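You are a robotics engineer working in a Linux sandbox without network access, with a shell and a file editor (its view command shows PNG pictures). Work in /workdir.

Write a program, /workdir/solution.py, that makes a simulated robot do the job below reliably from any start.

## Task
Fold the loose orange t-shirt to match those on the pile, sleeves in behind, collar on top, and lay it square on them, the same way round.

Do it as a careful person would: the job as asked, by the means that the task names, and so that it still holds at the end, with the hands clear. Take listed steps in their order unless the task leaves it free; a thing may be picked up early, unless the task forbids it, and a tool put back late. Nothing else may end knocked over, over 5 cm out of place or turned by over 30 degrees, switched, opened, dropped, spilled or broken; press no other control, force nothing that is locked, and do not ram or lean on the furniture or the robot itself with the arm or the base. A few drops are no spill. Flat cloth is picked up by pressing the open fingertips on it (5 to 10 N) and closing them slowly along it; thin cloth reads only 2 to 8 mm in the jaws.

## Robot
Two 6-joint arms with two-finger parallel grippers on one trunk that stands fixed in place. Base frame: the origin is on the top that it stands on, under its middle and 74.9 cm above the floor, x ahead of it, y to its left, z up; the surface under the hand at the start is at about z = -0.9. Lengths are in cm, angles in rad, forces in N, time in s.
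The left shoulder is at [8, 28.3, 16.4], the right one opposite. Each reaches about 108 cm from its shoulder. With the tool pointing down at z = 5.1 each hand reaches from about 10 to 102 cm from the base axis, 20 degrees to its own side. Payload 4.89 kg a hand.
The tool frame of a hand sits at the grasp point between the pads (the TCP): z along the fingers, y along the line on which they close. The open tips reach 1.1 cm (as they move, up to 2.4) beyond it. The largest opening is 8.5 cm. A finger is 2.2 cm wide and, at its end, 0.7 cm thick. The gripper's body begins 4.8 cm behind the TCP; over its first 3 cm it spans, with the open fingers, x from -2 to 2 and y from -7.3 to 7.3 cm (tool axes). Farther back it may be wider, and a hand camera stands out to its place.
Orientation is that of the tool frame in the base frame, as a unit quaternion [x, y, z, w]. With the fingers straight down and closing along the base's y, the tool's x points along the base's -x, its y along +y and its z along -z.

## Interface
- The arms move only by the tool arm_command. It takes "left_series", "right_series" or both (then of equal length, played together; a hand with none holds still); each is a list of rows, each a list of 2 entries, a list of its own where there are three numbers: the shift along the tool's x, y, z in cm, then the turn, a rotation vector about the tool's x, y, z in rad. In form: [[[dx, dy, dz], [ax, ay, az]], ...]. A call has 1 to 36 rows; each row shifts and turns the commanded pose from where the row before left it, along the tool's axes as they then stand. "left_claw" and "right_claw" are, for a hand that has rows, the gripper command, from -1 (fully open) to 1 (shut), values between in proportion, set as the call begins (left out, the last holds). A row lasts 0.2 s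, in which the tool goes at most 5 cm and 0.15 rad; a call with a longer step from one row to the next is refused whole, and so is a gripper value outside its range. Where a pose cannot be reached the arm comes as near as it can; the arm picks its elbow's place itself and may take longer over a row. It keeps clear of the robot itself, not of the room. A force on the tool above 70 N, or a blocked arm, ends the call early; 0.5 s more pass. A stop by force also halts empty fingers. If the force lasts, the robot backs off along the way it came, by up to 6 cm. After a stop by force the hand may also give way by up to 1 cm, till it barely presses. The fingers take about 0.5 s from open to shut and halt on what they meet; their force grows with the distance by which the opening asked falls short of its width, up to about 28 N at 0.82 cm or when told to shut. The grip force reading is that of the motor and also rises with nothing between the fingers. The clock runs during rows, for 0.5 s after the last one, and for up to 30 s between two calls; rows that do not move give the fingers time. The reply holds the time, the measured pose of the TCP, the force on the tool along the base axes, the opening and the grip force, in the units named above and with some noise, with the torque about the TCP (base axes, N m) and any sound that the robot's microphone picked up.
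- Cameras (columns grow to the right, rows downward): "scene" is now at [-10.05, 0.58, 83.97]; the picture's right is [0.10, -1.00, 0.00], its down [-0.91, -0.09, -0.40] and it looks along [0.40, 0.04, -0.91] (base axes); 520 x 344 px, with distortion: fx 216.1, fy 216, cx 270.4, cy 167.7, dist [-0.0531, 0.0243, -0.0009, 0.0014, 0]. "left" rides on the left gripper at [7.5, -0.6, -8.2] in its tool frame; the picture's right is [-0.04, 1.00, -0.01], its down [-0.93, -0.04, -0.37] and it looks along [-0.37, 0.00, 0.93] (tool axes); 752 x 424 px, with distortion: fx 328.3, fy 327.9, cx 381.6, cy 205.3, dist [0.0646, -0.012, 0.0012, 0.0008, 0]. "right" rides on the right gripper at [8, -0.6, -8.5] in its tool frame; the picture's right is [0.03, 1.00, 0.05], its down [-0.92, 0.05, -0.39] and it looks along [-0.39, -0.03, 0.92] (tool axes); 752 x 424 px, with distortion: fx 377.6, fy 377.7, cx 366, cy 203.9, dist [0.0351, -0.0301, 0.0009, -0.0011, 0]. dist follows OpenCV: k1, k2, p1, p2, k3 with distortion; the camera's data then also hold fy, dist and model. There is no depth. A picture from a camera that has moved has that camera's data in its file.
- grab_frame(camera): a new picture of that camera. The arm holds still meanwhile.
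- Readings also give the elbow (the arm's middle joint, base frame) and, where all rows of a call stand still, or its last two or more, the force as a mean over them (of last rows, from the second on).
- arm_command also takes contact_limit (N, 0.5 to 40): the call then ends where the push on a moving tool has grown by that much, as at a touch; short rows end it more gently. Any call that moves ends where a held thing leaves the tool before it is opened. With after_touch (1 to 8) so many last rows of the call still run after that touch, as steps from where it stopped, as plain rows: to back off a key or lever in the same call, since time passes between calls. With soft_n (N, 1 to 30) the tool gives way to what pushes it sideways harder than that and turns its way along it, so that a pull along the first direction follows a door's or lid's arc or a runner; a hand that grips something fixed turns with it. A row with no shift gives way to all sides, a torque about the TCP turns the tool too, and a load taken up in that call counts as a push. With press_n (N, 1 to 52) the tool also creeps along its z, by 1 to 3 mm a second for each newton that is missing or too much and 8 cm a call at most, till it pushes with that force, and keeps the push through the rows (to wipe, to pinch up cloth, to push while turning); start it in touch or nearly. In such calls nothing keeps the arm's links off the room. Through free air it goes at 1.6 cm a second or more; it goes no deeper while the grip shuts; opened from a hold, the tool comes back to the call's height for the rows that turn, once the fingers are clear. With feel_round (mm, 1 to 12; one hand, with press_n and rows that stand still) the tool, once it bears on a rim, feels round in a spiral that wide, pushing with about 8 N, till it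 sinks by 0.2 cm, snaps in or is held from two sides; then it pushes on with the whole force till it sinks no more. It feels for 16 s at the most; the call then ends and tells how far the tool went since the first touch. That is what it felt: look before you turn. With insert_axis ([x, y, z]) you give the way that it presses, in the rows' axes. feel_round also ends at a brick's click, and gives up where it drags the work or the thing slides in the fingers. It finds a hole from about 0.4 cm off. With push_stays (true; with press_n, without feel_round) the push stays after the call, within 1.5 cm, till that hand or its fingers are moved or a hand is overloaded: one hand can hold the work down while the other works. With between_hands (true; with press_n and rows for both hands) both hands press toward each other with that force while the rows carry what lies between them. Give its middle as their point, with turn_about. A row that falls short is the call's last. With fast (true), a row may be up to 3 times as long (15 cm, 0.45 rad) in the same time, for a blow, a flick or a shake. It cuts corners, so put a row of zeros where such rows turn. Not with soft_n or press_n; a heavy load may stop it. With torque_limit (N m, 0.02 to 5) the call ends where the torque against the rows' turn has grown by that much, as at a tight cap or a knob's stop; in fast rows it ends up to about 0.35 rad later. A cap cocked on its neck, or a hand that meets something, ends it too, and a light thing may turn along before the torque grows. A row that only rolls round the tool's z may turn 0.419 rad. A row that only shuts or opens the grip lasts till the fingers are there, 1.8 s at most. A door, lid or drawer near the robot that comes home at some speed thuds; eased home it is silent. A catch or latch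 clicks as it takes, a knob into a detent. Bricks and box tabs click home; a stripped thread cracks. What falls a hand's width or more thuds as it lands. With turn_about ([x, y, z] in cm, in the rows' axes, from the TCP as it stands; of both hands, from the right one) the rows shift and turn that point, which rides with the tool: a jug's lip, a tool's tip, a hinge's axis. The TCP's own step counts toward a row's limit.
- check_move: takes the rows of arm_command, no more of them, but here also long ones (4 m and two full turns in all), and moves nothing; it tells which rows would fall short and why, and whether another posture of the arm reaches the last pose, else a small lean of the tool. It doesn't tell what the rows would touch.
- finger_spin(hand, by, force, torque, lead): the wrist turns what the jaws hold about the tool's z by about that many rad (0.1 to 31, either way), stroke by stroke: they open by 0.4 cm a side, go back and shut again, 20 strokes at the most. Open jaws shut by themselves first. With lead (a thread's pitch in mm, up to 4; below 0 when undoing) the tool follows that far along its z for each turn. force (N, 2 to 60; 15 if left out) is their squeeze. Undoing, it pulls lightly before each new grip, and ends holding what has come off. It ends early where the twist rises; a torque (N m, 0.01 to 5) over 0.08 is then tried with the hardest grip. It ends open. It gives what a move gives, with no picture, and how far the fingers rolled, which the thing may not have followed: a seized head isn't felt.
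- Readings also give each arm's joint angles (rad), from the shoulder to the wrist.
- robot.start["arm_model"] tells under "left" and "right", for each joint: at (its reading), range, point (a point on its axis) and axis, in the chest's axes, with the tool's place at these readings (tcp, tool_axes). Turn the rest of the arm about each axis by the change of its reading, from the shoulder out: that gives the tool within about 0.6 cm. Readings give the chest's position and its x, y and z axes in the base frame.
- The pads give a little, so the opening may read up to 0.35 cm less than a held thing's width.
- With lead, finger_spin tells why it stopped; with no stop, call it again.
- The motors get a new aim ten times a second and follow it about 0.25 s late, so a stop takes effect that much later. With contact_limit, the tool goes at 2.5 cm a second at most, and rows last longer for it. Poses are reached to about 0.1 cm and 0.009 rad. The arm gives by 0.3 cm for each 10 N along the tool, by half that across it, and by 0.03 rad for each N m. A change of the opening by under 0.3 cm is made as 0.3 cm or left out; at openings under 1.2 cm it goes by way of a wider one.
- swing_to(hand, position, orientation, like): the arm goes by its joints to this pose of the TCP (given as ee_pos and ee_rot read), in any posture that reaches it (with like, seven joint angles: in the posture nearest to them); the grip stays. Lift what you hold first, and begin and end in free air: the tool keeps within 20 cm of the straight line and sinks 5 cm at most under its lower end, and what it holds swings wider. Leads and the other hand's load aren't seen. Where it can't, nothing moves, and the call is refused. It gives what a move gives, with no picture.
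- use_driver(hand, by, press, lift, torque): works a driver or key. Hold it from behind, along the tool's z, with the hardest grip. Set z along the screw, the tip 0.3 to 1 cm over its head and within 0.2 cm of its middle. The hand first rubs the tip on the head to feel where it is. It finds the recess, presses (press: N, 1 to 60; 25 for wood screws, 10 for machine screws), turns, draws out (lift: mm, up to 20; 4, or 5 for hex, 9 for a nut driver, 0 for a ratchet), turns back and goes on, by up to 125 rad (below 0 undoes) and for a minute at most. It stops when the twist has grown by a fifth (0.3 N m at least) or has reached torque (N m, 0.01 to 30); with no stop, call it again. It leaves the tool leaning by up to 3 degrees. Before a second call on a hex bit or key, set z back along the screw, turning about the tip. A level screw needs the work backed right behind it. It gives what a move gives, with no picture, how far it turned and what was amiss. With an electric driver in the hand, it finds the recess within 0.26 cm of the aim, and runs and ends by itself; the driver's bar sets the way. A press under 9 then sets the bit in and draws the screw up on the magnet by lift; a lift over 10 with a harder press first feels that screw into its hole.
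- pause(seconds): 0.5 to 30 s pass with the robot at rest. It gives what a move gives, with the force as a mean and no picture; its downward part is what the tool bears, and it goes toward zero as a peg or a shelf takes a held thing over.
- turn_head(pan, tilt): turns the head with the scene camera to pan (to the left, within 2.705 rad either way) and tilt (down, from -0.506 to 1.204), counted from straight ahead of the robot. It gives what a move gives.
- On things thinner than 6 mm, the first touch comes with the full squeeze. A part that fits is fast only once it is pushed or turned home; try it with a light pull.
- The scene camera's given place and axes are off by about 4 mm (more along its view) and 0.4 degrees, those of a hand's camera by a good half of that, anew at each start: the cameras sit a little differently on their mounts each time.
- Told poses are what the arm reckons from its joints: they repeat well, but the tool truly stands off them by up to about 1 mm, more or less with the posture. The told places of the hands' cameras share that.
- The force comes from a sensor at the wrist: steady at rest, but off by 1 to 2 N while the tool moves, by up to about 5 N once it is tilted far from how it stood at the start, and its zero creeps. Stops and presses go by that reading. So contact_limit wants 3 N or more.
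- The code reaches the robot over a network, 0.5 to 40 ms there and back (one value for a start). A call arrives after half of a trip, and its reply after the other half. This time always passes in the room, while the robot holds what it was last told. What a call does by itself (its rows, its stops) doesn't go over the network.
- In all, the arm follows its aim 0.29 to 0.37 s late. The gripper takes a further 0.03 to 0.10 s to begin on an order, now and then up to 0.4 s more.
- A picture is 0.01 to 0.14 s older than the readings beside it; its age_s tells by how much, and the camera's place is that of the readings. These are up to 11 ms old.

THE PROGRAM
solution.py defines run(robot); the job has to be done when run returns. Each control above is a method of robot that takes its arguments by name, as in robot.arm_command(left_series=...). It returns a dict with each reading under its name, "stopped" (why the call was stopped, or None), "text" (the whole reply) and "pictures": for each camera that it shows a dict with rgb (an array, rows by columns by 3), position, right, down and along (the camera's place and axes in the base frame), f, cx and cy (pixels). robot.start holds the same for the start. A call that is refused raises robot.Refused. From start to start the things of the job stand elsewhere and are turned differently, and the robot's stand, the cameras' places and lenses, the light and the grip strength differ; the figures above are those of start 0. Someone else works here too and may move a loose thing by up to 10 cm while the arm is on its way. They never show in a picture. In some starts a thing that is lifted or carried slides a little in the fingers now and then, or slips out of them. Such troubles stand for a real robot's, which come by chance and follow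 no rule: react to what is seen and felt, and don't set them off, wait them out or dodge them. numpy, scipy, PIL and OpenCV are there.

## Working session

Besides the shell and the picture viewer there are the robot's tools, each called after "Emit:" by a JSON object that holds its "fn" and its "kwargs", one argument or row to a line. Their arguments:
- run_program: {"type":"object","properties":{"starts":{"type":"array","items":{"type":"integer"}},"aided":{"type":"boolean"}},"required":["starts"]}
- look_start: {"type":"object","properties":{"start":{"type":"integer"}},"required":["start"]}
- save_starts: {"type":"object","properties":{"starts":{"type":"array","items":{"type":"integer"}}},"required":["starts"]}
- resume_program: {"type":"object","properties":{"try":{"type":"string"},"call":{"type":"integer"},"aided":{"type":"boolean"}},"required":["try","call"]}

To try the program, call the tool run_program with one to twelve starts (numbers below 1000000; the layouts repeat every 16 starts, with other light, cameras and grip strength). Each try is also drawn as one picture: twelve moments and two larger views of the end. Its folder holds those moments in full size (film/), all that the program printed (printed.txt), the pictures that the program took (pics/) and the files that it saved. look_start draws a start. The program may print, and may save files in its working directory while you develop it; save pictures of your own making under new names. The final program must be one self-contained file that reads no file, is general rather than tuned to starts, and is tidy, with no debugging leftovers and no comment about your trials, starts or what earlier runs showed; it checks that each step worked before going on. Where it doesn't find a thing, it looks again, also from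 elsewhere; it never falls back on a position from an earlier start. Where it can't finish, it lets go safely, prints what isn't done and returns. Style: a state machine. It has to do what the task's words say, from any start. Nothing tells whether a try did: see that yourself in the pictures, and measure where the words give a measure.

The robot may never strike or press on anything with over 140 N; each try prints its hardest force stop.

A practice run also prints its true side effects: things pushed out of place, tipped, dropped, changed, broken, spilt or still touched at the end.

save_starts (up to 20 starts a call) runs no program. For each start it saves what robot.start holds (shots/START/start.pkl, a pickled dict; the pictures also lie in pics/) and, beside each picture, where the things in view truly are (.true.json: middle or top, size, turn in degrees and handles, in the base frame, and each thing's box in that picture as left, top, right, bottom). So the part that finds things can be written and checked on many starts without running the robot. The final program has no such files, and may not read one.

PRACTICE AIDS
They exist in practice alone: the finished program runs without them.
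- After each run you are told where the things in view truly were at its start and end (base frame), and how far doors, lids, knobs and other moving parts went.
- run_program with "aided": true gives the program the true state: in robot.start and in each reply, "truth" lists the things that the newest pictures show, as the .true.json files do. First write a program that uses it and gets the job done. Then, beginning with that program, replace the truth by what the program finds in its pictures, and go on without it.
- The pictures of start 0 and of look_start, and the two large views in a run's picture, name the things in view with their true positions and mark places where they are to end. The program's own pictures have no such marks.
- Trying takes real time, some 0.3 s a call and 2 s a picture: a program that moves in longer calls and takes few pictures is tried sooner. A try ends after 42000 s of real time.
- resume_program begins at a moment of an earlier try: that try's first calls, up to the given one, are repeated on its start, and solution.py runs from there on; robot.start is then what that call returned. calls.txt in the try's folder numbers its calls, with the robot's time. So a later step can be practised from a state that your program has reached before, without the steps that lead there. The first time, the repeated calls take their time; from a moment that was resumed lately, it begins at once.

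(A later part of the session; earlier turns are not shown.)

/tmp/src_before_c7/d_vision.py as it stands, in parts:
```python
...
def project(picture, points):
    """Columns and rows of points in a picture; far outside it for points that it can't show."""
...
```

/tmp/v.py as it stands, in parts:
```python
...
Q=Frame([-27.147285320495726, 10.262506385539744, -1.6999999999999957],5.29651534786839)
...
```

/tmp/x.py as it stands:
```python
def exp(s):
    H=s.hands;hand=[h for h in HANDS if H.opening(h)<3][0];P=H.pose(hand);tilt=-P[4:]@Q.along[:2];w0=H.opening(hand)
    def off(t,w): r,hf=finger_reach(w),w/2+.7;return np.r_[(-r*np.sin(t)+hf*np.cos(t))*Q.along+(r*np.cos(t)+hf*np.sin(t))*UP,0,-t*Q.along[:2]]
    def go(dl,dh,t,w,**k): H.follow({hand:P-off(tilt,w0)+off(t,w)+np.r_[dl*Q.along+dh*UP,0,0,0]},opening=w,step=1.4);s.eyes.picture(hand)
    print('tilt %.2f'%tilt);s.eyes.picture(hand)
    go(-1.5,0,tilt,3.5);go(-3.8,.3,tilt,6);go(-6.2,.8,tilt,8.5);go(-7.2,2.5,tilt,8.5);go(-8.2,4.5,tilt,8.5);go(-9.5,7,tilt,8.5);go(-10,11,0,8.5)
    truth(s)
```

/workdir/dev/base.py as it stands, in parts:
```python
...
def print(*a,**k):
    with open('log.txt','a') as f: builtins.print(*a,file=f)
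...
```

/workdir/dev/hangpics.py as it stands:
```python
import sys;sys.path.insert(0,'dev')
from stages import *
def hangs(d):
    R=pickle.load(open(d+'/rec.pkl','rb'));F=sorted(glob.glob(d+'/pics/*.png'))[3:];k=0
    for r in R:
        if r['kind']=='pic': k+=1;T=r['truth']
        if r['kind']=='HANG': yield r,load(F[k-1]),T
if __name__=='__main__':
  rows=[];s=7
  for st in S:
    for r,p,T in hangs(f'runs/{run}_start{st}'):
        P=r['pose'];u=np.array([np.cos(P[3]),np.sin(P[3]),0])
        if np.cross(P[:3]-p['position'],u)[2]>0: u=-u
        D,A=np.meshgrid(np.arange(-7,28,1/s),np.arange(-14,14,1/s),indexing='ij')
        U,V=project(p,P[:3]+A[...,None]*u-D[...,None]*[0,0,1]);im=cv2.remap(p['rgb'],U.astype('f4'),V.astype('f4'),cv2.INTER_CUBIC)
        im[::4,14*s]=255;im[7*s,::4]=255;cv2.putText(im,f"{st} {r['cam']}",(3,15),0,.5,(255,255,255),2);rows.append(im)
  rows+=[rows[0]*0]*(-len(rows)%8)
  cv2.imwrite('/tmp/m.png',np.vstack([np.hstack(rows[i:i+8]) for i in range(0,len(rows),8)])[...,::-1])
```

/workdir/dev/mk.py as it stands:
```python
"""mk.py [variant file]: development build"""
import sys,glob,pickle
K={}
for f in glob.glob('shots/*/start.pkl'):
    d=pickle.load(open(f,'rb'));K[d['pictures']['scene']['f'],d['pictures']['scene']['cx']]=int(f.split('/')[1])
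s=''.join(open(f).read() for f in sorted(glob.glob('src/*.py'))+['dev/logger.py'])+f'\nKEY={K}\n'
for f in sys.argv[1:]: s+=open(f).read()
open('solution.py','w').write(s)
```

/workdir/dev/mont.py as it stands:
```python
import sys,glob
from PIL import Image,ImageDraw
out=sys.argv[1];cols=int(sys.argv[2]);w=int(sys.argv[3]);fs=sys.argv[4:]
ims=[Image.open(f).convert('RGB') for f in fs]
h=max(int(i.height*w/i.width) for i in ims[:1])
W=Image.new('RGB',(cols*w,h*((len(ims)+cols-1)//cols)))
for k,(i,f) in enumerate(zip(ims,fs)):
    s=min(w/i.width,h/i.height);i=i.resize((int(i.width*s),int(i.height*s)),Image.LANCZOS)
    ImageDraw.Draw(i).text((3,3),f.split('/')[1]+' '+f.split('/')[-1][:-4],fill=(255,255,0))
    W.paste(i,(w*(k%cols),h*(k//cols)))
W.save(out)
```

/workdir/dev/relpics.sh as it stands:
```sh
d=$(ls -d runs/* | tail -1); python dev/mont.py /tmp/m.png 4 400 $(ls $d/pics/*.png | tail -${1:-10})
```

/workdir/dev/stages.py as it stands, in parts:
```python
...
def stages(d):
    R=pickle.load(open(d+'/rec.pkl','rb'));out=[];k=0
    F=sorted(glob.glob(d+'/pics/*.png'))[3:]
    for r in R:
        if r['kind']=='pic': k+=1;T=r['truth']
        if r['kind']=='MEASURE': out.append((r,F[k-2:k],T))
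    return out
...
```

Emit:
{"fn": "resume_program", "kwargs": {
  "try": "024_start27",
  "call": 111,
  "aided": true
}}

```text
start 27: the program ran to its end; ended at 218 s after 21 calls; force stops 0; side effects: none; picture: runs/027_start27/film.png
truly, at the start (base frame, cm): orange t-shirt middle [36.7, 6.1, -0.6], its own corners (two of the hem, then the upper outer ends) [[30.6, 34.0, -0.6], [8.4, 9.2, -0.6], [28.4, -20.3, -0.5], [62.1, 17.2, -0.5]], the middle of its top edge [51.8, -7.4, -0.6], 100% lying open
truly, at the end (base frame, cm): orange t-shirt middle [-9.9, -16.0, 6.8], its own corners (two of the hem, then the upper outer ends) [[-2.8, -22.0, 6.2], [-5.6, -25.2, 5.9], [-3.6, -14.1, 6.9], [-12.9, -19.3, 5.7]], the middle of its top edge [-2.4, -25.4, 6.6], 23% lying open; folded orange t-shirt middle [-8.7, -17.9, 4.0]; folded orange t-shirt middle [-8.1, -17.7, 2.1]; folded orange t-shirt middle [-8.9, -17.6, 0.1]
tilt 0.10
 top 6.1 c [0.1,31.4] neck [-1.0,43.4] [[-6.6,43.5],[-7.7,22.7],[8.9,23.8],[4.9,43.9]] pile [0.1,33.7]
```

```bash
cd /workdir && sh dev/relpics.sh; for s in 16 23 17; do sed -n '/STATE lay_down/,/STATE smooth/p' runs/024_start$s/log.txt | grep -A1 "pic scene" | tail -1 | cut -c8-100; done
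```

```text
112 t=201 {'right_series': 14}  | r [57.53, -33.29, 8.5] F[0.6, -3.3, 0.1] w0.96 , tilt: [0.0
111 t=207 {'left_series': 14}  | l [36.8, 38.86, 9.16] F[0.5, 0.2, -1.8] w0.75 , tilt: [0.0, 
115 t=202 {'right_series': 14}  | r [24.75, -16.55, 10.11] F[0.6, 0.4, 0.1] w1.04 , tilt: [-0
```

View /tmp/m.png

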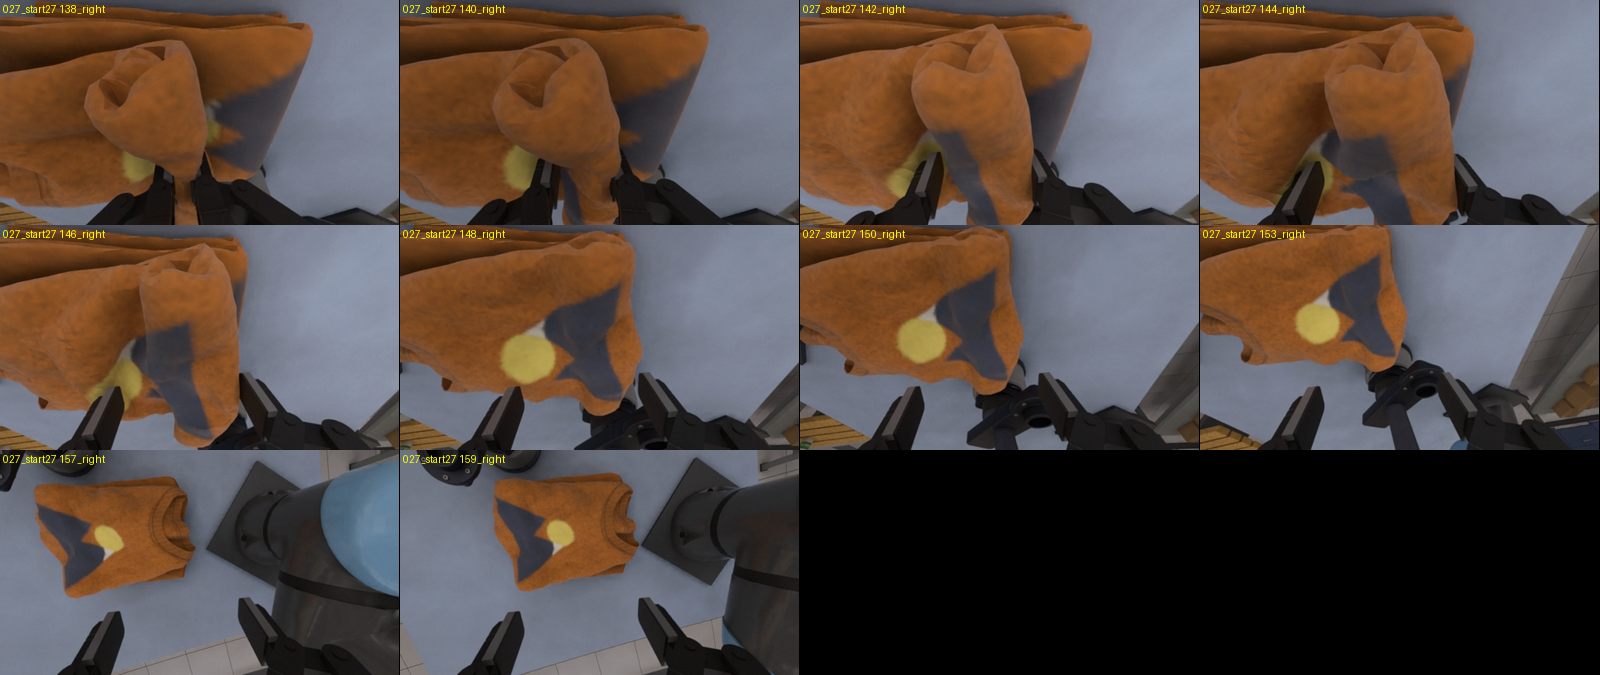

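```bash
cd /workdir && sed -i 's/^    go(-1.5.*/    go(-1.05+2.4*tilt,0,tilt,3.5);go(-2.3+2.4*tilt,.4,tilt,6);go(-3.8,1,tilt,8.5);go(-6,3-2*tilt,tilt,8.5);go(-8,4.7-4*tilt,tilt,8.5);go(-10,6.4-6*tilt,tilt,8.5);go(-11,10,0,8.5)/' /tmp/x.py && python dev/res.py 024_start27 27 /tmp/x.py
```

```text
(no output)
```

Emit:
{"fn": "resume_program", "kwargs": {
  "try": "024_start27",
  "call": 111,
  "aided": true
}}

```text
start 27: the program ran to its end; ended at 219 s after 21 calls; force stops 0; side effects: none; picture: runs/028_start27/film.png
truly, at the start (base frame, cm): orange t-shirt middle [36.7, 6.1, -0.6], its own corners (two of the hem, then the upper outer ends) [[30.6, 34.0, -0.6], [8.4, 9.2, -0.6], [28.4, -20.3, -0.5], [62.1, 17.2, -0.5]], the middle of its top edge [51.8, -7.4, -0.6], 100% lying open
truly, at the end (base frame, cm): orange t-shirt middle [-9.3, -17.1, 6.9], its own corners (two of the hem, then the upper outer ends) [[-2.5, -23.3, 6.2], [-5.4, -26.1, 5.8], [-3.0, -15.3, 6.8], [-12.4, -20.2, 5.7]], the middle of its top edge [-2.1, -26.7, 6.8], 22% lying open; folded orange t-shirt middle [-8.6, -17.9, 4.0]; folded orange t-shirt middle [-8.1, -17.7, 2.1]; folded orange t-shirt middle [-8.9, -17.6, 0.1]
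tilt 0.10
 top 6.3 c [0.2,32.7] neck [-0.5,44.6] [[-5.2,45.7],[-7.7,24.3],[8.6,25.3],[5.2,44.8]] pile [0.1,33.7]
```

```bash
cd /workdir && sh dev/relpics.sh; cp /tmp/m.png /tmp/m1.png; python dev/res.py 024_start16 16 /tmp/x.py
```

```text
(no output)
```

Emit:
{"fn": "resume_program", "kwargs": {
  "try": "024_start16",
  "call": 112,
  "aided": true
}}

```text
start 16: the program ran to its end; ended at 215 s after 21 calls; force stops 0; side effects: none; picture: runs/029_start16/film.png
truly, at the start (base frame, cm): orange t-shirt middle [33.4, 2.9, -0.7], its own corners (two of the hem, then the upper outer ends) [[5.4, -2.5, -0.8], [29.6, -25.3, -0.7], [59.4, -6.2, -0.8], [22.8, 28.5, -0.6]], the middle of its top edge [47.3, 17.7, -0.8], 100% lying open; folded orange t-shirt middle [60.5, -28.2, 4.0]; folded orange t-shirt middle [60.0, -27.8, 2.0]; folded orange t-shirt middle [60.3, -28.6, 0.0]
truly, at the end (base frame, cm): orange t-shirt middle [59.3, -29.5, 6.4], its own corners (two of the hem, then the upper outer ends) [[60.2, -18.2, 5.6], [65.8, -22.7, 5.3], [55.0, -25.2, 6.1], [66.7, -30.0, 6.7]], the middle of its top edge [65.0, -20.0, 5.9], 25% lying open; folded orange t-shirt middle [60.5, -28.2, 3.9]; folded orange t-shirt middle [60.0, -27.8, 1.9]; folded orange t-shirt middle [60.3, -28.6, 0.0]
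tilt 0.60
 top 5.0 c [-0.3,32.4] neck [0.5,43.5] [[7.1,42.8],[-8.0,42.4],[-8.8,24.3],[8.5,23.4]] pile [0.2,34.1]
```

```bash
cd /workdir && sh dev/relpics.sh; python -c "
import cv2,numpy as np
cv2.imwrite('/tmp/m.png',cv2.resize(np.vstack([cv2.imread('/tmp/m1.png'),cv2.imread('/tmp/m.png')]),None,fx=.8,fy=.8,interpolation=cv2.INTER_AREA))"
```

```text
(no output)
```

View /tmp/m.png

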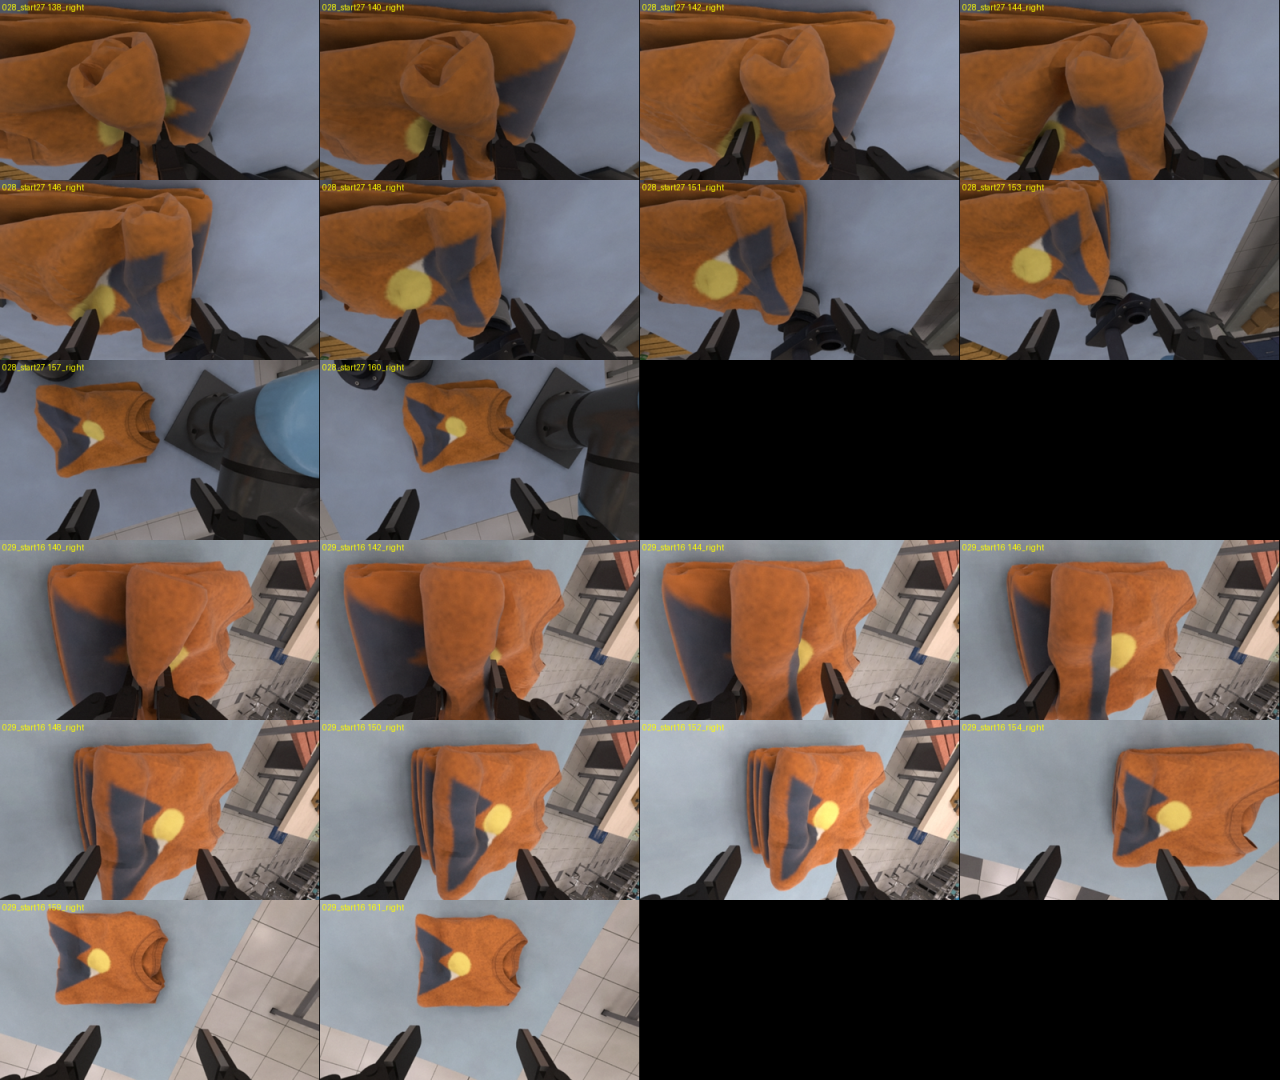

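```bash
cd /workdir && cat > /tmp/h.py <<'EOF'
import sys;sys.path.insert(0,'dev');sys.argv=['','024']
from hangpics import *
from scipy import ndimage
for st in S:
    d=f'runs/024_start{st}';G=stages(d);Q=[x for x in G if x[0]['shape']=='PILE'][0][0];K=[x for x in G if x[0]['shape']=='PACKET'][0][0];r2,fs,T2=G[-1]
    v=np.array([np.cos(Q['yaw']),np.sin(Q['yaw']),0]);A_=np.array([[v[1],-v[0],0],v]);t=[t for t in T2 if t['name']=='orange t-shirt'][0]
    C=(np.array(t['corners'])-Q['o'])@A_.T;C=C[np.argsort(C[:,1])[:2]];C=C[np.argsort(C[:,0])];N=(np.array(t['neck'])-Q['o'])@A_.T;M=(np.array(t['centre'])-Q['o'])@A_.T
    out='%3s final: crease %5.1f axis %5.1f fit %5.1f mid %4.1f neck %4.1f|'%(st,np.degrees(np.arctan2(*(C[1]-C[0])[::-1])),np.degrees(-np.arctan2(*(N-C.mean(0)))),np.degrees(r2['yaw']-Q['yaw']),M[0],N[0])
    for r,p,T in hangs(d):
        P=r['pose'];u=np.array([np.cos(P[3]),np.sin(P[3]),0])
        if r['cam']!='scene': sg=-np.sign(u@[np.sin(K['yaw']),-np.cos(K['yaw']),0])
        u=u*sg
        D,A=np.meshgrid(np.arange(1,15,.2),np.arange(-12,12,.1),indexing='ij')
        U,V=project(p,P[:3]+2.2*np.r_[-P[4:],0]+A[...,None]*u-D[...,None]*[0,0,1]);im=cv2.remap(p['rgb'],U.astype('f4'),V.astype('f4'),cv2.INTER_LINEAR).astype(float)
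        m=(im[...,1]<.74*im[...,0])&(im[...,2]<.62*im[...,0])&(im[...,0]>35);ok=m.any(1)
        lo=np.where(m,A,99).min(1)[ok];hi=np.where(m,A,-99).max(1)[ok];k=np.polyfit(D[ok,0]-8,(lo+hi)/2,1)
        out+=' %s %5.1f %4.1f'%(r['cam'][0],np.degrees(-k[0]),k[1])
        t=[t for t in T if t['name']=='orange t-shirt']
        if t: out+=' (neck %4.1f)'%((np.array(t[0]['neck'])-P[:3]-2.2*np.r_[-P[4:],0])@u)
    print(out)
EOF
python /tmp/h.py
```

```text
  6 final: crease   0.2 axis   1.0 fit   3.7 mid -0.2 neck -0.3| r   1.0  0.2 (neck -0.4) s  -1.4 -0.2 (neck -0.5)
  7 final: crease  -3.4 axis   0.2 fit  -2.7 mid -0.4 neck -1.0| r  -3.3 -0.3 (neck -1.2) s  -0.4 -0.4 (neck -0.9)
 15 final: crease   5.0 axis   4.6 fit   4.7 mid -0.1 neck -1.0| r   3.3 -0.4 (neck -0.6) s   1.3 -0.1 (neck -0.7)
 16 final: crease   0.2 axis   0.5 fit   0.1 mid -0.4 neck -0.1| l   0.5 -0.4 (neck  0.2) s   0.5 -0.1 (neck  0.4)
 17 final: crease  -3.1 axis  -0.7 fit  -0.2 mid -0.2 neck -0.2| l   2.1  0.1 (neck -1.0) s   0.0 -0.2 (neck -0.2)
 20 final: crease   3.8 axis   0.7 fit   0.3 mid  0.4 neck  0.4| r   1.9 -0.1 (neck  0.4) s   2.5  0.2 (neck  0.2)
 22 final: crease  -3.0 axis  -0.6 fit  -0.1 mid -0.7 neck -0.5| l  13.6 -1.1 (neck -0.7) s  -1.1 -0.5 (neck -0.0)
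 23 final: crease   2.7 axis   1.5 fit   0.3 mid -0.4 neck -0.9| r  -0.8 -0.4 (neck -1.5) s   3.3  0.3 (neck -1.4)
 26 final: crease   6.0 axis   5.7 fit   4.8 mid -0.3 neck -1.3| r   5.9 -0.9 (neck -0.4) s  -4.3 -0.3 (neck -0.4)
 27 final: crease   4.3 axis   5.2 fit   3.6 mid  0.5 neck -0.4| l  -3.0 -1.1 (neck -0.9) s   6.8  0.6 (neck -0.4)
 29 final: crease   4.8 axis   2.1 fit   5.1 mid  0.3 neck  0.2| l   2.3  0.2 (neck -0.1) s   3.7  0.5 (neck -0.1)
 31 final: crease  -2.5 axis  -0.7 fit  -1.2 mid -0.2 neck -0.2| r  -6.2 -0.6 (neck -0.7) s   0.3  0.5 (neck -0.5)
```

```bash
cd /workdir && wc -l src/*.py && cat src/a_geometry.py src/b_arm.py src/c_hands.py
```

```text
   79 src/a_geometry.py
  224 src/b_arm.py
  149 src/c_hands.py
  191 src/d_vision.py
  101 src/e_eyes.py
  159 src/f_folds.py
  144 src/g_job.py
 1047 total
import functools
import itertools
from collections import namedtuple

import cv2
import numpy as np
from scipy import ndimage
from scipy.optimize import least_squares
from scipy.spatial.transform import Rotation

HANDS = ("left", "right")
OTHER = {"left": "right", "right": "left"}
UP = np.array([0.0, 0.0, 1.0])
FINGERS_DOWN = Rotation.from_quat([0, 1, 0, 0])
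FULL_OPENING = 8.5


# ---------------------------------------------------------------- geometry

def unit(angle):
    return np.stack([np.cos(angle), np.sin(angle), np.zeros_like(angle)], -1)


def bearing(vector):
    return np.arctan2(vector[..., 1], vector[..., 0])


def wrap(angle):
    return (angle + np.pi) % (2 * np.pi) - np.pi


def length(vector):
    return np.linalg.norm(vector, axis=-1)


class Frame:
    """A level frame on a garment: a runs across it, l toward its collar, h up."""

    def __init__(self, origin, yaw):
        self.origin, self.yaw = np.array(origin, float), float(yaw)
        self.along, self.across = unit(self.yaw), unit(self.yaw - np.pi / 2)
        self.axes = np.array([self.across, self.along, UP])

    def __call__(self, a, l, h=0.0):
        return self.origin + np.stack(np.broadcast_arrays(a, l, h), -1) @ self.axes

    def local(self, points):
        return (points - self.origin) @ self.axes.T

    def moved(self, a=0.0, l=0.0, h=0.0, turn=0.0):
        return Frame(self(a, l, h), self.yaw + turn)

    def pose(self, a, l, h, yaw=0.0, lean_a=0.0, lean_l=0.0):
        """Tool poses (x, y, z, yaw, lean x, lean y); the wrist leans the way of the lean."""
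        a, l, h, yaw, lean_a, lean_l = np.broadcast_arrays(a, l, h, yaw, lean_a, lean_l)
        lean = np.stack([lean_a, lean_l], -1) @ self.axes[:2, :2]
        return np.concatenate([self(a, l, h), (self.yaw + yaw)[..., None], lean], -1)


def orientation(pose):
    """At yaw 0 and no lean the fingers point down and close along the base's y."""
    yaw = pose[..., 3]
    sideways, tilt = ((pose[..., 4:] * unit(yaw + turn)[..., :2]).sum(-1) for turn in (0, np.pi / 2))
    return Rotation.from_euler("ZXY", np.stack([yaw, -tilt, sideways], -1)) * FINGERS_DOWN


def pose_from(position, quaternion):
    yaw, tilt, sideways = (Rotation.from_quat(quaternion) * FINGERS_DOWN.inv()).as_euler("ZXY")
    return np.r_[position, yaw, (sideways * unit(yaw) - tilt * unit(yaw + np.pi / 2))[:2]]


def finger_reach(opening):
    """How far the fingertips stand out beyond the TCP."""
    return 2.4 - 1.3 * (opening / FULL_OPENING) ** 2


def tip_depth(pose, opening):
    """How far the lower fingertip lies under the TCP."""
    return abs(orientation(pose).as_matrix()[2]) @ (1.1, opening / 2 + 0.7, finger_reach(opening))


# ---------------------------------------------------------------- the arms' reach and room

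CLEARANCE = 2.5
# A grip: the jaws either way round, the lean across them, and a tilt along them when high up.
Grip = namedtuple("Grip", "half_turn lean tilt", defaults=(0, 0.0, 0.0))
Hold = namedtuple("Hold", "path balls room cost")
Option = namedtuple("Option", "score paths detail", defaults=(None,))


def gap(centres_a, radii_a, centres_b, radii_b):
    """The least clearance between two sets of balls, for each of a row of postures."""
    square = ((centres_a ** 2).sum(-1)[..., :, None] + (centres_b ** 2).sum(-1)[..., None, :]
              - 2 * centres_a @ np.swapaxes(centres_b, -1, -2))
    return (np.sqrt(np.abs(square)) - radii_a[:, None] - radii_b).min((-1, -2))


class Arm:
    """One arm, elbow up, as a chain of balls: tells how much room a tool pose leaves."""

    # Balls of the hand in the tool frame: x, y, z, radius.
    HAND = np.array([[0, 1.5, 0, 1.8], [0, -1.5, 0, 1.8], [0, 4.2, -5.5, 2.7], [0, -4.2, -5.5, 2.7],
                     [0, 0, -9, 3.8], [0, 0, -13.5, 4], [-3.3, 0, -9.5, 2.8], [7.5, 0, -10, 2.8]])
    MAST = np.array([[0, 0, 2, 5.5], [2.5, 0, 9, 3.5], [-6, 0, 9, 4], [-8, 0, 3, 4]]
                    + [[-0.27 * (z - 5), 0, z, 2.6] for z in range(12, 82, 4)])
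    RADII = np.r_[7.5, 7, 7, 7.5, [5.2] * 7, 7.5, 6.5, 6.5, [4.4] * 7, 5, 4.5, 5.7, 4.5, 5.7, 4.3, 4.3,
                  HAND[:, 3]]
    TRUNK, FOREARM, WRIST, GRIPPER = slice(0, 11), slice(14, 21), slice(21, None), slice(28, None)

    def __init__(self, model, chest):
        point = np.array(model["point"])
        self.base = point[0] + chest
        self.side = np.sign(self.base[1])
        inward = (point[1] - point[0]) / length(point[1] - point[0])
        self.offsets = (point[[1, 3, 5]] - point[0]) @ inward
        self.upper = length(np.cross(point[3] - point[0], inward))
        self.fore = length(point[4] - point[3])
        self.link = abs((point[6] - point[5]) @ model["axis"][5])
        self.tool = abs((np.array(model["tcp"]) - point[5]) @ model["axis"][6])
        self.swing_limit, self.roll_limit = model["range"][0][1], model["range"][6][1]

    def posture(self, poses):
        """For each pose: the balls' centres, and the room (cm) to joint ends, arm and mast."""
        axes = orientation(poses).as_matrix()
        back = -axes[:, :, 2]
        wrist = poses[:, :3] + self.tool * back
        radius = length((wrist - self.base)[:, :2])
        swing = (bearing(wrist - self.base)
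                 + self.side * np.arcsin(np.minimum(self.offsets[2] / radius, 1)))
        outward, inward = unit(swing), unit(swing - self.side * np.pi / 2)
        link = np.cross(back, inward) * self.side
        bend = length(link)
        link /= bend[:, None]
        knuckle = wrist - self.link * link
        span = knuckle - self.offsets[2] * inward - self.base
        reach = length(span)
        cosine = (self.upper ** 2 + reach ** 2 - self.fore ** 2) / (2 * self.upper * reach)
        rise = np.arctan2(span[:, 2], (span * outward).sum(-1)) + np.arccos(np.clip(cosine, -1, 1))
        elbow = self.base + self.upper * (np.cos(rise)[:, None] * outward + np.sin(rise)[:, None] * UP)
        roll = np.arctan2(-(axes[:, :, 1] * link).sum(-1), -(axes[:, :, 0] * link).sum(-1))
        roll = poses[:, 3] - swing + wrap(roll - poses[:, 3] + swing)

        foot = np.broadcast_to(self.base, wrist.shape)
        upper_side, fore_side = self.offsets[0] * inward, self.offsets[1] * inward
        chain = [(foot - 10 * UP, 0), (foot, 1), (foot + upper_side, 2), (elbow + upper_side, 8),
                 (elbow + fore_side, 2), (foot + span + fore_side, 8), (knuckle, 2), (wrist, 2),
                 (wrist - 7 * back, 2)]
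        balls = [chain[0][0]]
        for (start, _), (end, count) in zip(chain, chain[1:]):
            balls += [start + (end - start) * (k + 1) / count for k in range(count)]
        balls += [poses[:, :3] + axes @ ball[:3] for ball in self.HAND]
        balls, radii = np.stack(balls, 1), self.RADII
        room = [self.upper + self.fore - 0.5 - reach, reach - 15.5, radius - self.offsets[2] - 1.5,
                20 * (self.roll_limit - 0.03 - abs(roll)), 20 * (self.swing_limit - abs(swing)),
                20 * (bend - 0.3), gap(balls, radii, self.MAST[:, :3], self.MAST[:, 3]) - 1.5]
        for part, other in ((self.WRIST, self.TRUNK), (self.GRIPPER, self.FOREARM)):
            room.append(gap(balls[:, part], radii[part], balls[:, other], radii[other]) - CLEARANCE)
        return balls, np.min(room, 0)

    def polar(self, pose):
        """A pose as seen from the arm's base: bearing, distance, height, yaw against the bearing, lean."""
        offset = pose[..., :2] - self.base[:2]
        result = np.array(pose)
        result[..., 0], result[..., 1] = bearing(offset), length(offset)
        result[..., 3] -= result[..., 0]
        return result

    def cartesian(self, polar):
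        result = np.array(polar, float)
        result[..., 3] += result[..., 0]
        result[..., :2] = self.base[:2] + result[..., 1:2] * unit(result[..., 0])[..., :2]
        return result

    def unwound(self, path):
        """The same path with its yaw in the full turn that suits the last joint."""
        yaw = self.polar(path)[:, 3]
        middle = (yaw.max() + yaw.min()) / 2 - 0.25 * self.side
        return path + [0, 0, 0, wrap(middle) - middle, 0, 0]


def subdivided(paths, step, turn):
    """Equally long paths with each leg cut into pieces of at most this step (cm) and turn (rad)."""
    legs = np.diff(paths, axis=1)
    counts = np.maximum(length(legs[..., :3]) / step, length(legs[..., 3:]) / turn).max(0)
    marks = np.r_[0, np.cumsum(np.maximum(np.ceil(counts), 1))]
    ticks = np.arange(marks[-1] + 1)
    return [np.stack([np.interp(ticks, marks, column) for column in path.T], 1) for path in paths]


def hanging(pose):
    """Nine points spread over the folded shirt as it hangs from a hand."""
    return np.stack([pose[..., :3] + a * unit(pose[..., 3]) - depth * UP
                     for a in (-6, 0, 6) for depth in (3, 10, 17)], -2)


def ranked(options):
    return sorted(options, key=lambda option: -option[0])


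def grips(leans=(0.0,), tilts=(0.0,)):
    return [Grip(*values) for values in itertools.product((0, 1), leans, tilts)]


class Planner:
    """Deals paths out to the hands and finds ways through free air."""

    # Room (cm) beyond AMPLE earns nothing; down to TIGHT the robot's own check has the last word.
    AMPLE, TIGHT = 4.0, -1.5

    def __init__(self, start):
        self.arms = {hand: Arm(start["arm_model"][hand], start["chest position"]) for hand in HANDS}
        self.random = np.random.default_rng(0)
        self.pile = None

    def posture(self, hand, poses, on_pile=False):
        """An arm's balls and room at each pose; the pile counts too, unless the work is on it."""
        balls, room = self.arms[hand].posture(poses)
        if self.pile and not on_pile:
            local = self.pile.frame.local(balls[:, Arm.WRIST])
            nearest = np.clip(local, [*PILE.low, 0], [*PILE.high, PILE.thickness + 0.5])
            room = np.minimum(room, 2 * (length(local - nearest) - Arm.RADII[Arm.WRIST]).min(1))
        return balls, room

    def raised(self, hand):
        """A pose in which the arm hides little from the scene camera."""
        arm = self.arms[hand]
        return arm.cartesian([-0.2 * arm.side, 46, 38, 0, 0, 0])

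    def aside(self, hand, swing=0.55):
        """A pose that leaves the middle to the other arm."""
        arm = self.arms[hand]
        return arm.cartesian([swing * arm.side, 45, 40, 0, 0, 0])

    def holds(self, hand, path, choices, on_pile=False):
        """The ways in which one hand has room to do a path with one of these grips."""
        aloft = np.clip((path[:, 2:3] - path[:, 2].min() - 3) / 25, 0, 1)
        paths = []
        for grip in choices:
            yaw = path[:, 3] + np.pi * grip.half_turn
            lean = grip.lean * unit(yaw) + grip.tilt * aloft * unit(yaw + np.pi / 2)
            place = path[:, :3] + finger_reach(0) * lean
            paths.append(self.arms[hand].unwound(np.c_[place, yaw, path[:, 4:] + lean[:, :2]]))
        balls, room = (np.split(values, len(paths)) for values in self.posture(hand, np.vstack(paths), on_pile))
        return [Hold(paths[k], balls[k], min(room[k].min(), self.AMPLE), 13 * grip.lean ** 2 + abs(grip.tilt))
                for k, grip in enumerate(choices) if room[k].min() > self.TIGHT]

    def share(self, paths, choices, on_pile=False):
        """The best few ways to give two paths to the two hands."""
        options = []
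        for left_path, right_path in (paths, paths[::-1]):
            lefts = self.holds("left", left_path, choices, on_pile)
            rights = lefts and self.holds("right", right_path, choices, on_pile)
            pairs = ranked((min(left.room, right.room) - left.cost - right.cost, left, right)
                           for left, right in itertools.product(lefts, rights))
            for score, left, right in pairs[:80]:
                if sum(option.score >= score for option in options) >= 4:
                    break
                between = gap(left.balls, Arm.RADII, right.balls, Arm.RADII).min() - CLEARANCE
                if between > self.TIGHT:
                    options.append(Option(min(score, between - left.cost - right.cost),
                                          {"left": left.path, "right": right.path}))
        return ranked(options)

    def alone(self, hand, path, choices, on_pile=False):
        """The ways for one hand to do a path while the other arm stands aside."""
        idle = np.array([self.aside(OTHER[hand], swing) for swing in (-0.2, 0.15, 0.55, 1.0)])
        others, _ = self.posture(OTHER[hand], idle)
        options = []
        for hold in self.holds(hand, path, choices, on_pile):
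            rooms = [min(hold.room, gap(hold.balls, Arm.RADII, balls, Arm.RADII).min() - CLEARANCE)
                     for balls in others]
            if max(rooms) > self.TIGHT:
                options.append(Option(max(rooms) - hold.cost, {hand: hold.path, OTHER[hand]: idle[np.argmax(rooms)]},
                                      hand))
        return ranked(options)

    def room(self, paths, laden):
        """The room at each pose of both hands' paths; from a laden hand hangs the folded shirt."""
        balls, rooms = zip(*(self.posture(hand, paths[hand]) for hand in HANDS))
        rooms = [*rooms, gap(balls[0], Arm.RADII, balls[1], Arm.RADII) - CLEARANCE]
        if laden:
            cloth, trunk = hanging(paths[laden]), balls[HANDS.index(laden)][:, Arm.TRUNK]
            rooms += [gap(cloth, np.full(9, 2.5), Arm.MAST[:, :3], Arm.MAST[:, 3]),
                      gap(cloth, np.full(9, 2.5), trunk, Arm.RADII[Arm.TRUNK])]
        return np.min(rooms, 0)

    def routes(self, starts, goals, laden=None):
        """Yields clear ways to the goals: the plain arch first, then ever wider detours."""
        share = np.linspace(0, 1, 25)[:, None]
        arch = np.sin(np.pi * share) ** 0.75
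        for spread in np.linspace(0, 1.5, 900):
            paths = {hand: np.tile(starts[hand], (len(share), 1)) for hand in HANDS}
            for hand, goal in goals.items():
                arm = self.arms[hand]
                start, end = arm.polar(starts[hand]), arm.polar(goal)
                detour = spread * self.random.normal(0, [0.3, 8, 8, 0.5, 0.15, 0.15])
                detour[2] = abs(detour[2]) + min(length(goal[:2] - starts[hand][:2]) / 5, 4)
                pace = np.exp(spread * self.random.normal(0, 0.5, 6))
                progress = share * pace / (1 + share * (pace - 1))
                paths[hand] = arm.cartesian(start + progress * (end - start) + arch * detour)
            room = self.room(paths, laden)
            if room.min() >= min(room[0], room[-1], 2.5) - 0.3:
                yield paths


# ---------------------------------------------------------------- moving the hands

EMPTY_JAWS = 0.05


class Trouble(Exception):
    """A step did not work; the job has to take stock before it goes on."""


class Hands:
    """Runs paths of poses on the robot and checks that they were followed."""

    def __init__(self, robot, planner):
        self.robot, self.planner, self.reading = robot, planner, robot.start
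        self.holding, self.trail = [], []  # the hands that hold cloth, and both hands' poses since the grasp

    def pose(self, hand):
        pose = pose_from(self.reading[hand + "_ee_pos"], self.reading[hand + "_ee_rot"])
        joints = self.reading[hand + "_joint angles"]
        wound = self.planner.arms[hand].side * (joints[6] - joints[0])
        pose[3] = wound + wrap(pose[3] - wound)
        return pose

    def opening(self, hand):
        return self.reading[hand + "_gripper_width"]

    @staticmethod
    def rows(path):
        rotations = orientation(path)
        inverse = rotations[:-1].inv()
        shifts, turns = inverse.apply(np.diff(path[:, :3], axis=0)), (inverse * rotations[1:]).as_rotvec()
        return np.stack([shifts, turns], 1).tolist()

    def command(self, rows, opening=None, **options):
        for hand in rows:
            options[hand + "_series"] = rows[hand]
            if opening is not None:
                options[hand + "_claw"] = float(1 - 2 * opening / FULL_OPENING)
        self.reading = self.robot.arm_command(**options)
        if opening:
            self.holding = []

    def stay(self, hands, count, opening=None, **options):
        self.command({hand: np.zeros((count, 2, 3)).tolist() for hand in hands}, opening, **options)
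        if self.reading["stopped"]:
            raise Trouble(self.reading["stopped"])

    def follow(self, paths, step=2.5, turn=0.11, opening=None, **options):
        """Goes through the poses of these paths, from where the hands are."""
        both = np.broadcast_arrays(*(paths.get(hand, self.pose(hand)) for hand in HANDS))
        fine = np.stack(subdivided([np.vstack([self.pose(hand), path]) for hand, path in zip(HANDS, both)],
                                   step, turn), 1)
        for first in range(0, len(fine) - 1, 36):
            leg = fine[first:first + 37]
            self.command({hand: self.rows(leg[:, HANDS.index(hand)]) for hand in paths}, opening, **options)
            misses = length((leg - [self.pose(hand) for hand in HANDS])[..., :3]).max(1)
            self.trail += list(leg[:misses.argmin()])
            if self.reading["stopped"] and "contact_limit" not in options:
                raise Trouble(self.reading["stopped"])
            if misses[-1] > 1.5 and not options:
                raise Trouble("an arm fell short of its path")
            if any(self.opening(hand) < EMPTY_JAWS for hand in self.holding):
                raise Trouble("the cloth slipped out of the jaws")

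    def shift(self, shifts, **options):
        self.follow({hand: self.pose(hand) + np.r_[shift, 0, 0, 0] for hand, shift in shifts.items()},
                    **options)

    def in_reach(self, paths):
        """Asks the robot itself about paths that begin where the hands are."""
        count = len(next(iter(paths.values())))
        picks = np.linspace(0, count - 1, min(count, 37)).round().astype(int)
        try:
            reply = self.robot.check_move(**{hand + "_series": self.rows(paths[hand][picks]) for hand in paths})
        except self.robot.Refused:
            return False
        return "would fall short" not in reply["text"]

    def travel(self, paths, opening=None, laden=None):
        """Goes through free air to where these paths begin, if the way and the paths are in reach."""
        starts = {hand: self.pose(hand) for hand in HANDS}
        paths = {hand: np.atleast_2d(path) for hand, path in paths.items()}
        count = max(map(len, paths.values()))
        routes = self.planner.routes(starts, {hand: paths[hand][0] for hand in paths}, laden)
        for route in itertools.islice(routes, 4):
            if self.in_reach({hand: np.vstack([route[hand][:-1:2], np.broadcast_to(paths[hand], (count, 6))])
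                              for hand in paths}):
                step, turn = (2.5, 0.09) if laden else (4.8, 0.11)
                self.follow({hand: route[hand][2::2] for hand in paths}, step, turn, opening)
                return True
        return False

    def begin(self, options, opening=None, laden=None):
        """Travels to the beginning of the best option that is in reach, and returns that option."""
        for option in ranked(options)[:10]:
            if self.travel(option.paths, opening, laden):
                return option
        raise Trouble("no way to reach the work")

    def touch(self, poses, force=7):
        """Sets the open fingertips where those of the shut hand are at these poses, and presses them on."""
        near, low = {}, {}
        for hand, pose in poses.items():
            back = np.r_[orientation(pose).apply(-UP), 0, 0, 0]
            low[hand] = pose + back * (0.3 + finger_reach(self.opening(hand)) - finger_reach(0))
            near[hand] = low[hand] + 1.7 * back
        self.follow(near)
        self.follow(low, step=0.5, contact_limit=6)
        for _ in range(6):
            self.stay(poses, 5, press_n=force)
            if min(self.reading[hand + "_force"][2] for hand in poses) > 0.65 * force:
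                return
        raise Trouble("the fingers feel nothing under them")

    def pinch(self, hands, least):
        """Shuts the pressing fingers along the cloth."""
        self.stay(hands, 1, opening=0, press_n=7)
        self.take_hold(hands, least)

    def scoop(self, poses, least):
        """Shuts the pressing fingers on an edge while going to these poses, so the inner finger stays put."""
        openings = np.linspace(self.opening(next(iter(poses))), 1.3, 6)
        steps = {hand: (pose - self.pose(hand)) / 5 for hand, pose in poses.items()}
        for before, after in zip(openings, openings[1:]):
            goals = {}
            for hand, step in steps.items():
                pose = self.pose(hand)
                goals[hand] = pose + step
                goals[hand][2] = pose[2] + tip_depth(pose + step, after) - tip_depth(pose, before)
            self.follow(goals, opening=after, press_n=6)
        self.take_hold(poses, least)

    def take_hold(self, hands, least):
        self.shift(dict.fromkeys(hands, 0.5 * UP), opening=0)
        self.holding, self.trail = list(hands), []
        if min(map(self.opening, hands)) < least:
            raise Trouble("the jaws hold too little cloth")

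    def put_back(self):
        """Takes held cloth back the way it came, lets go of it and draws the hands clear."""
        held = any(self.opening(hand) > EMPTY_JAWS for hand in self.holding)
        self.holding = []
        if held and self.trail:
            self.follow(dict(zip(HANDS, np.swapaxes(self.trail[::-1], 0, 1))), step=3)
        for hand in HANDS:
            self.stay([hand], 2, opening=min(max(self.opening(hand), 4), FULL_OPENING))
        self.shift({hand: max(18 - self.pose(hand)[2], 0) * UP for hand in HANDS})
```

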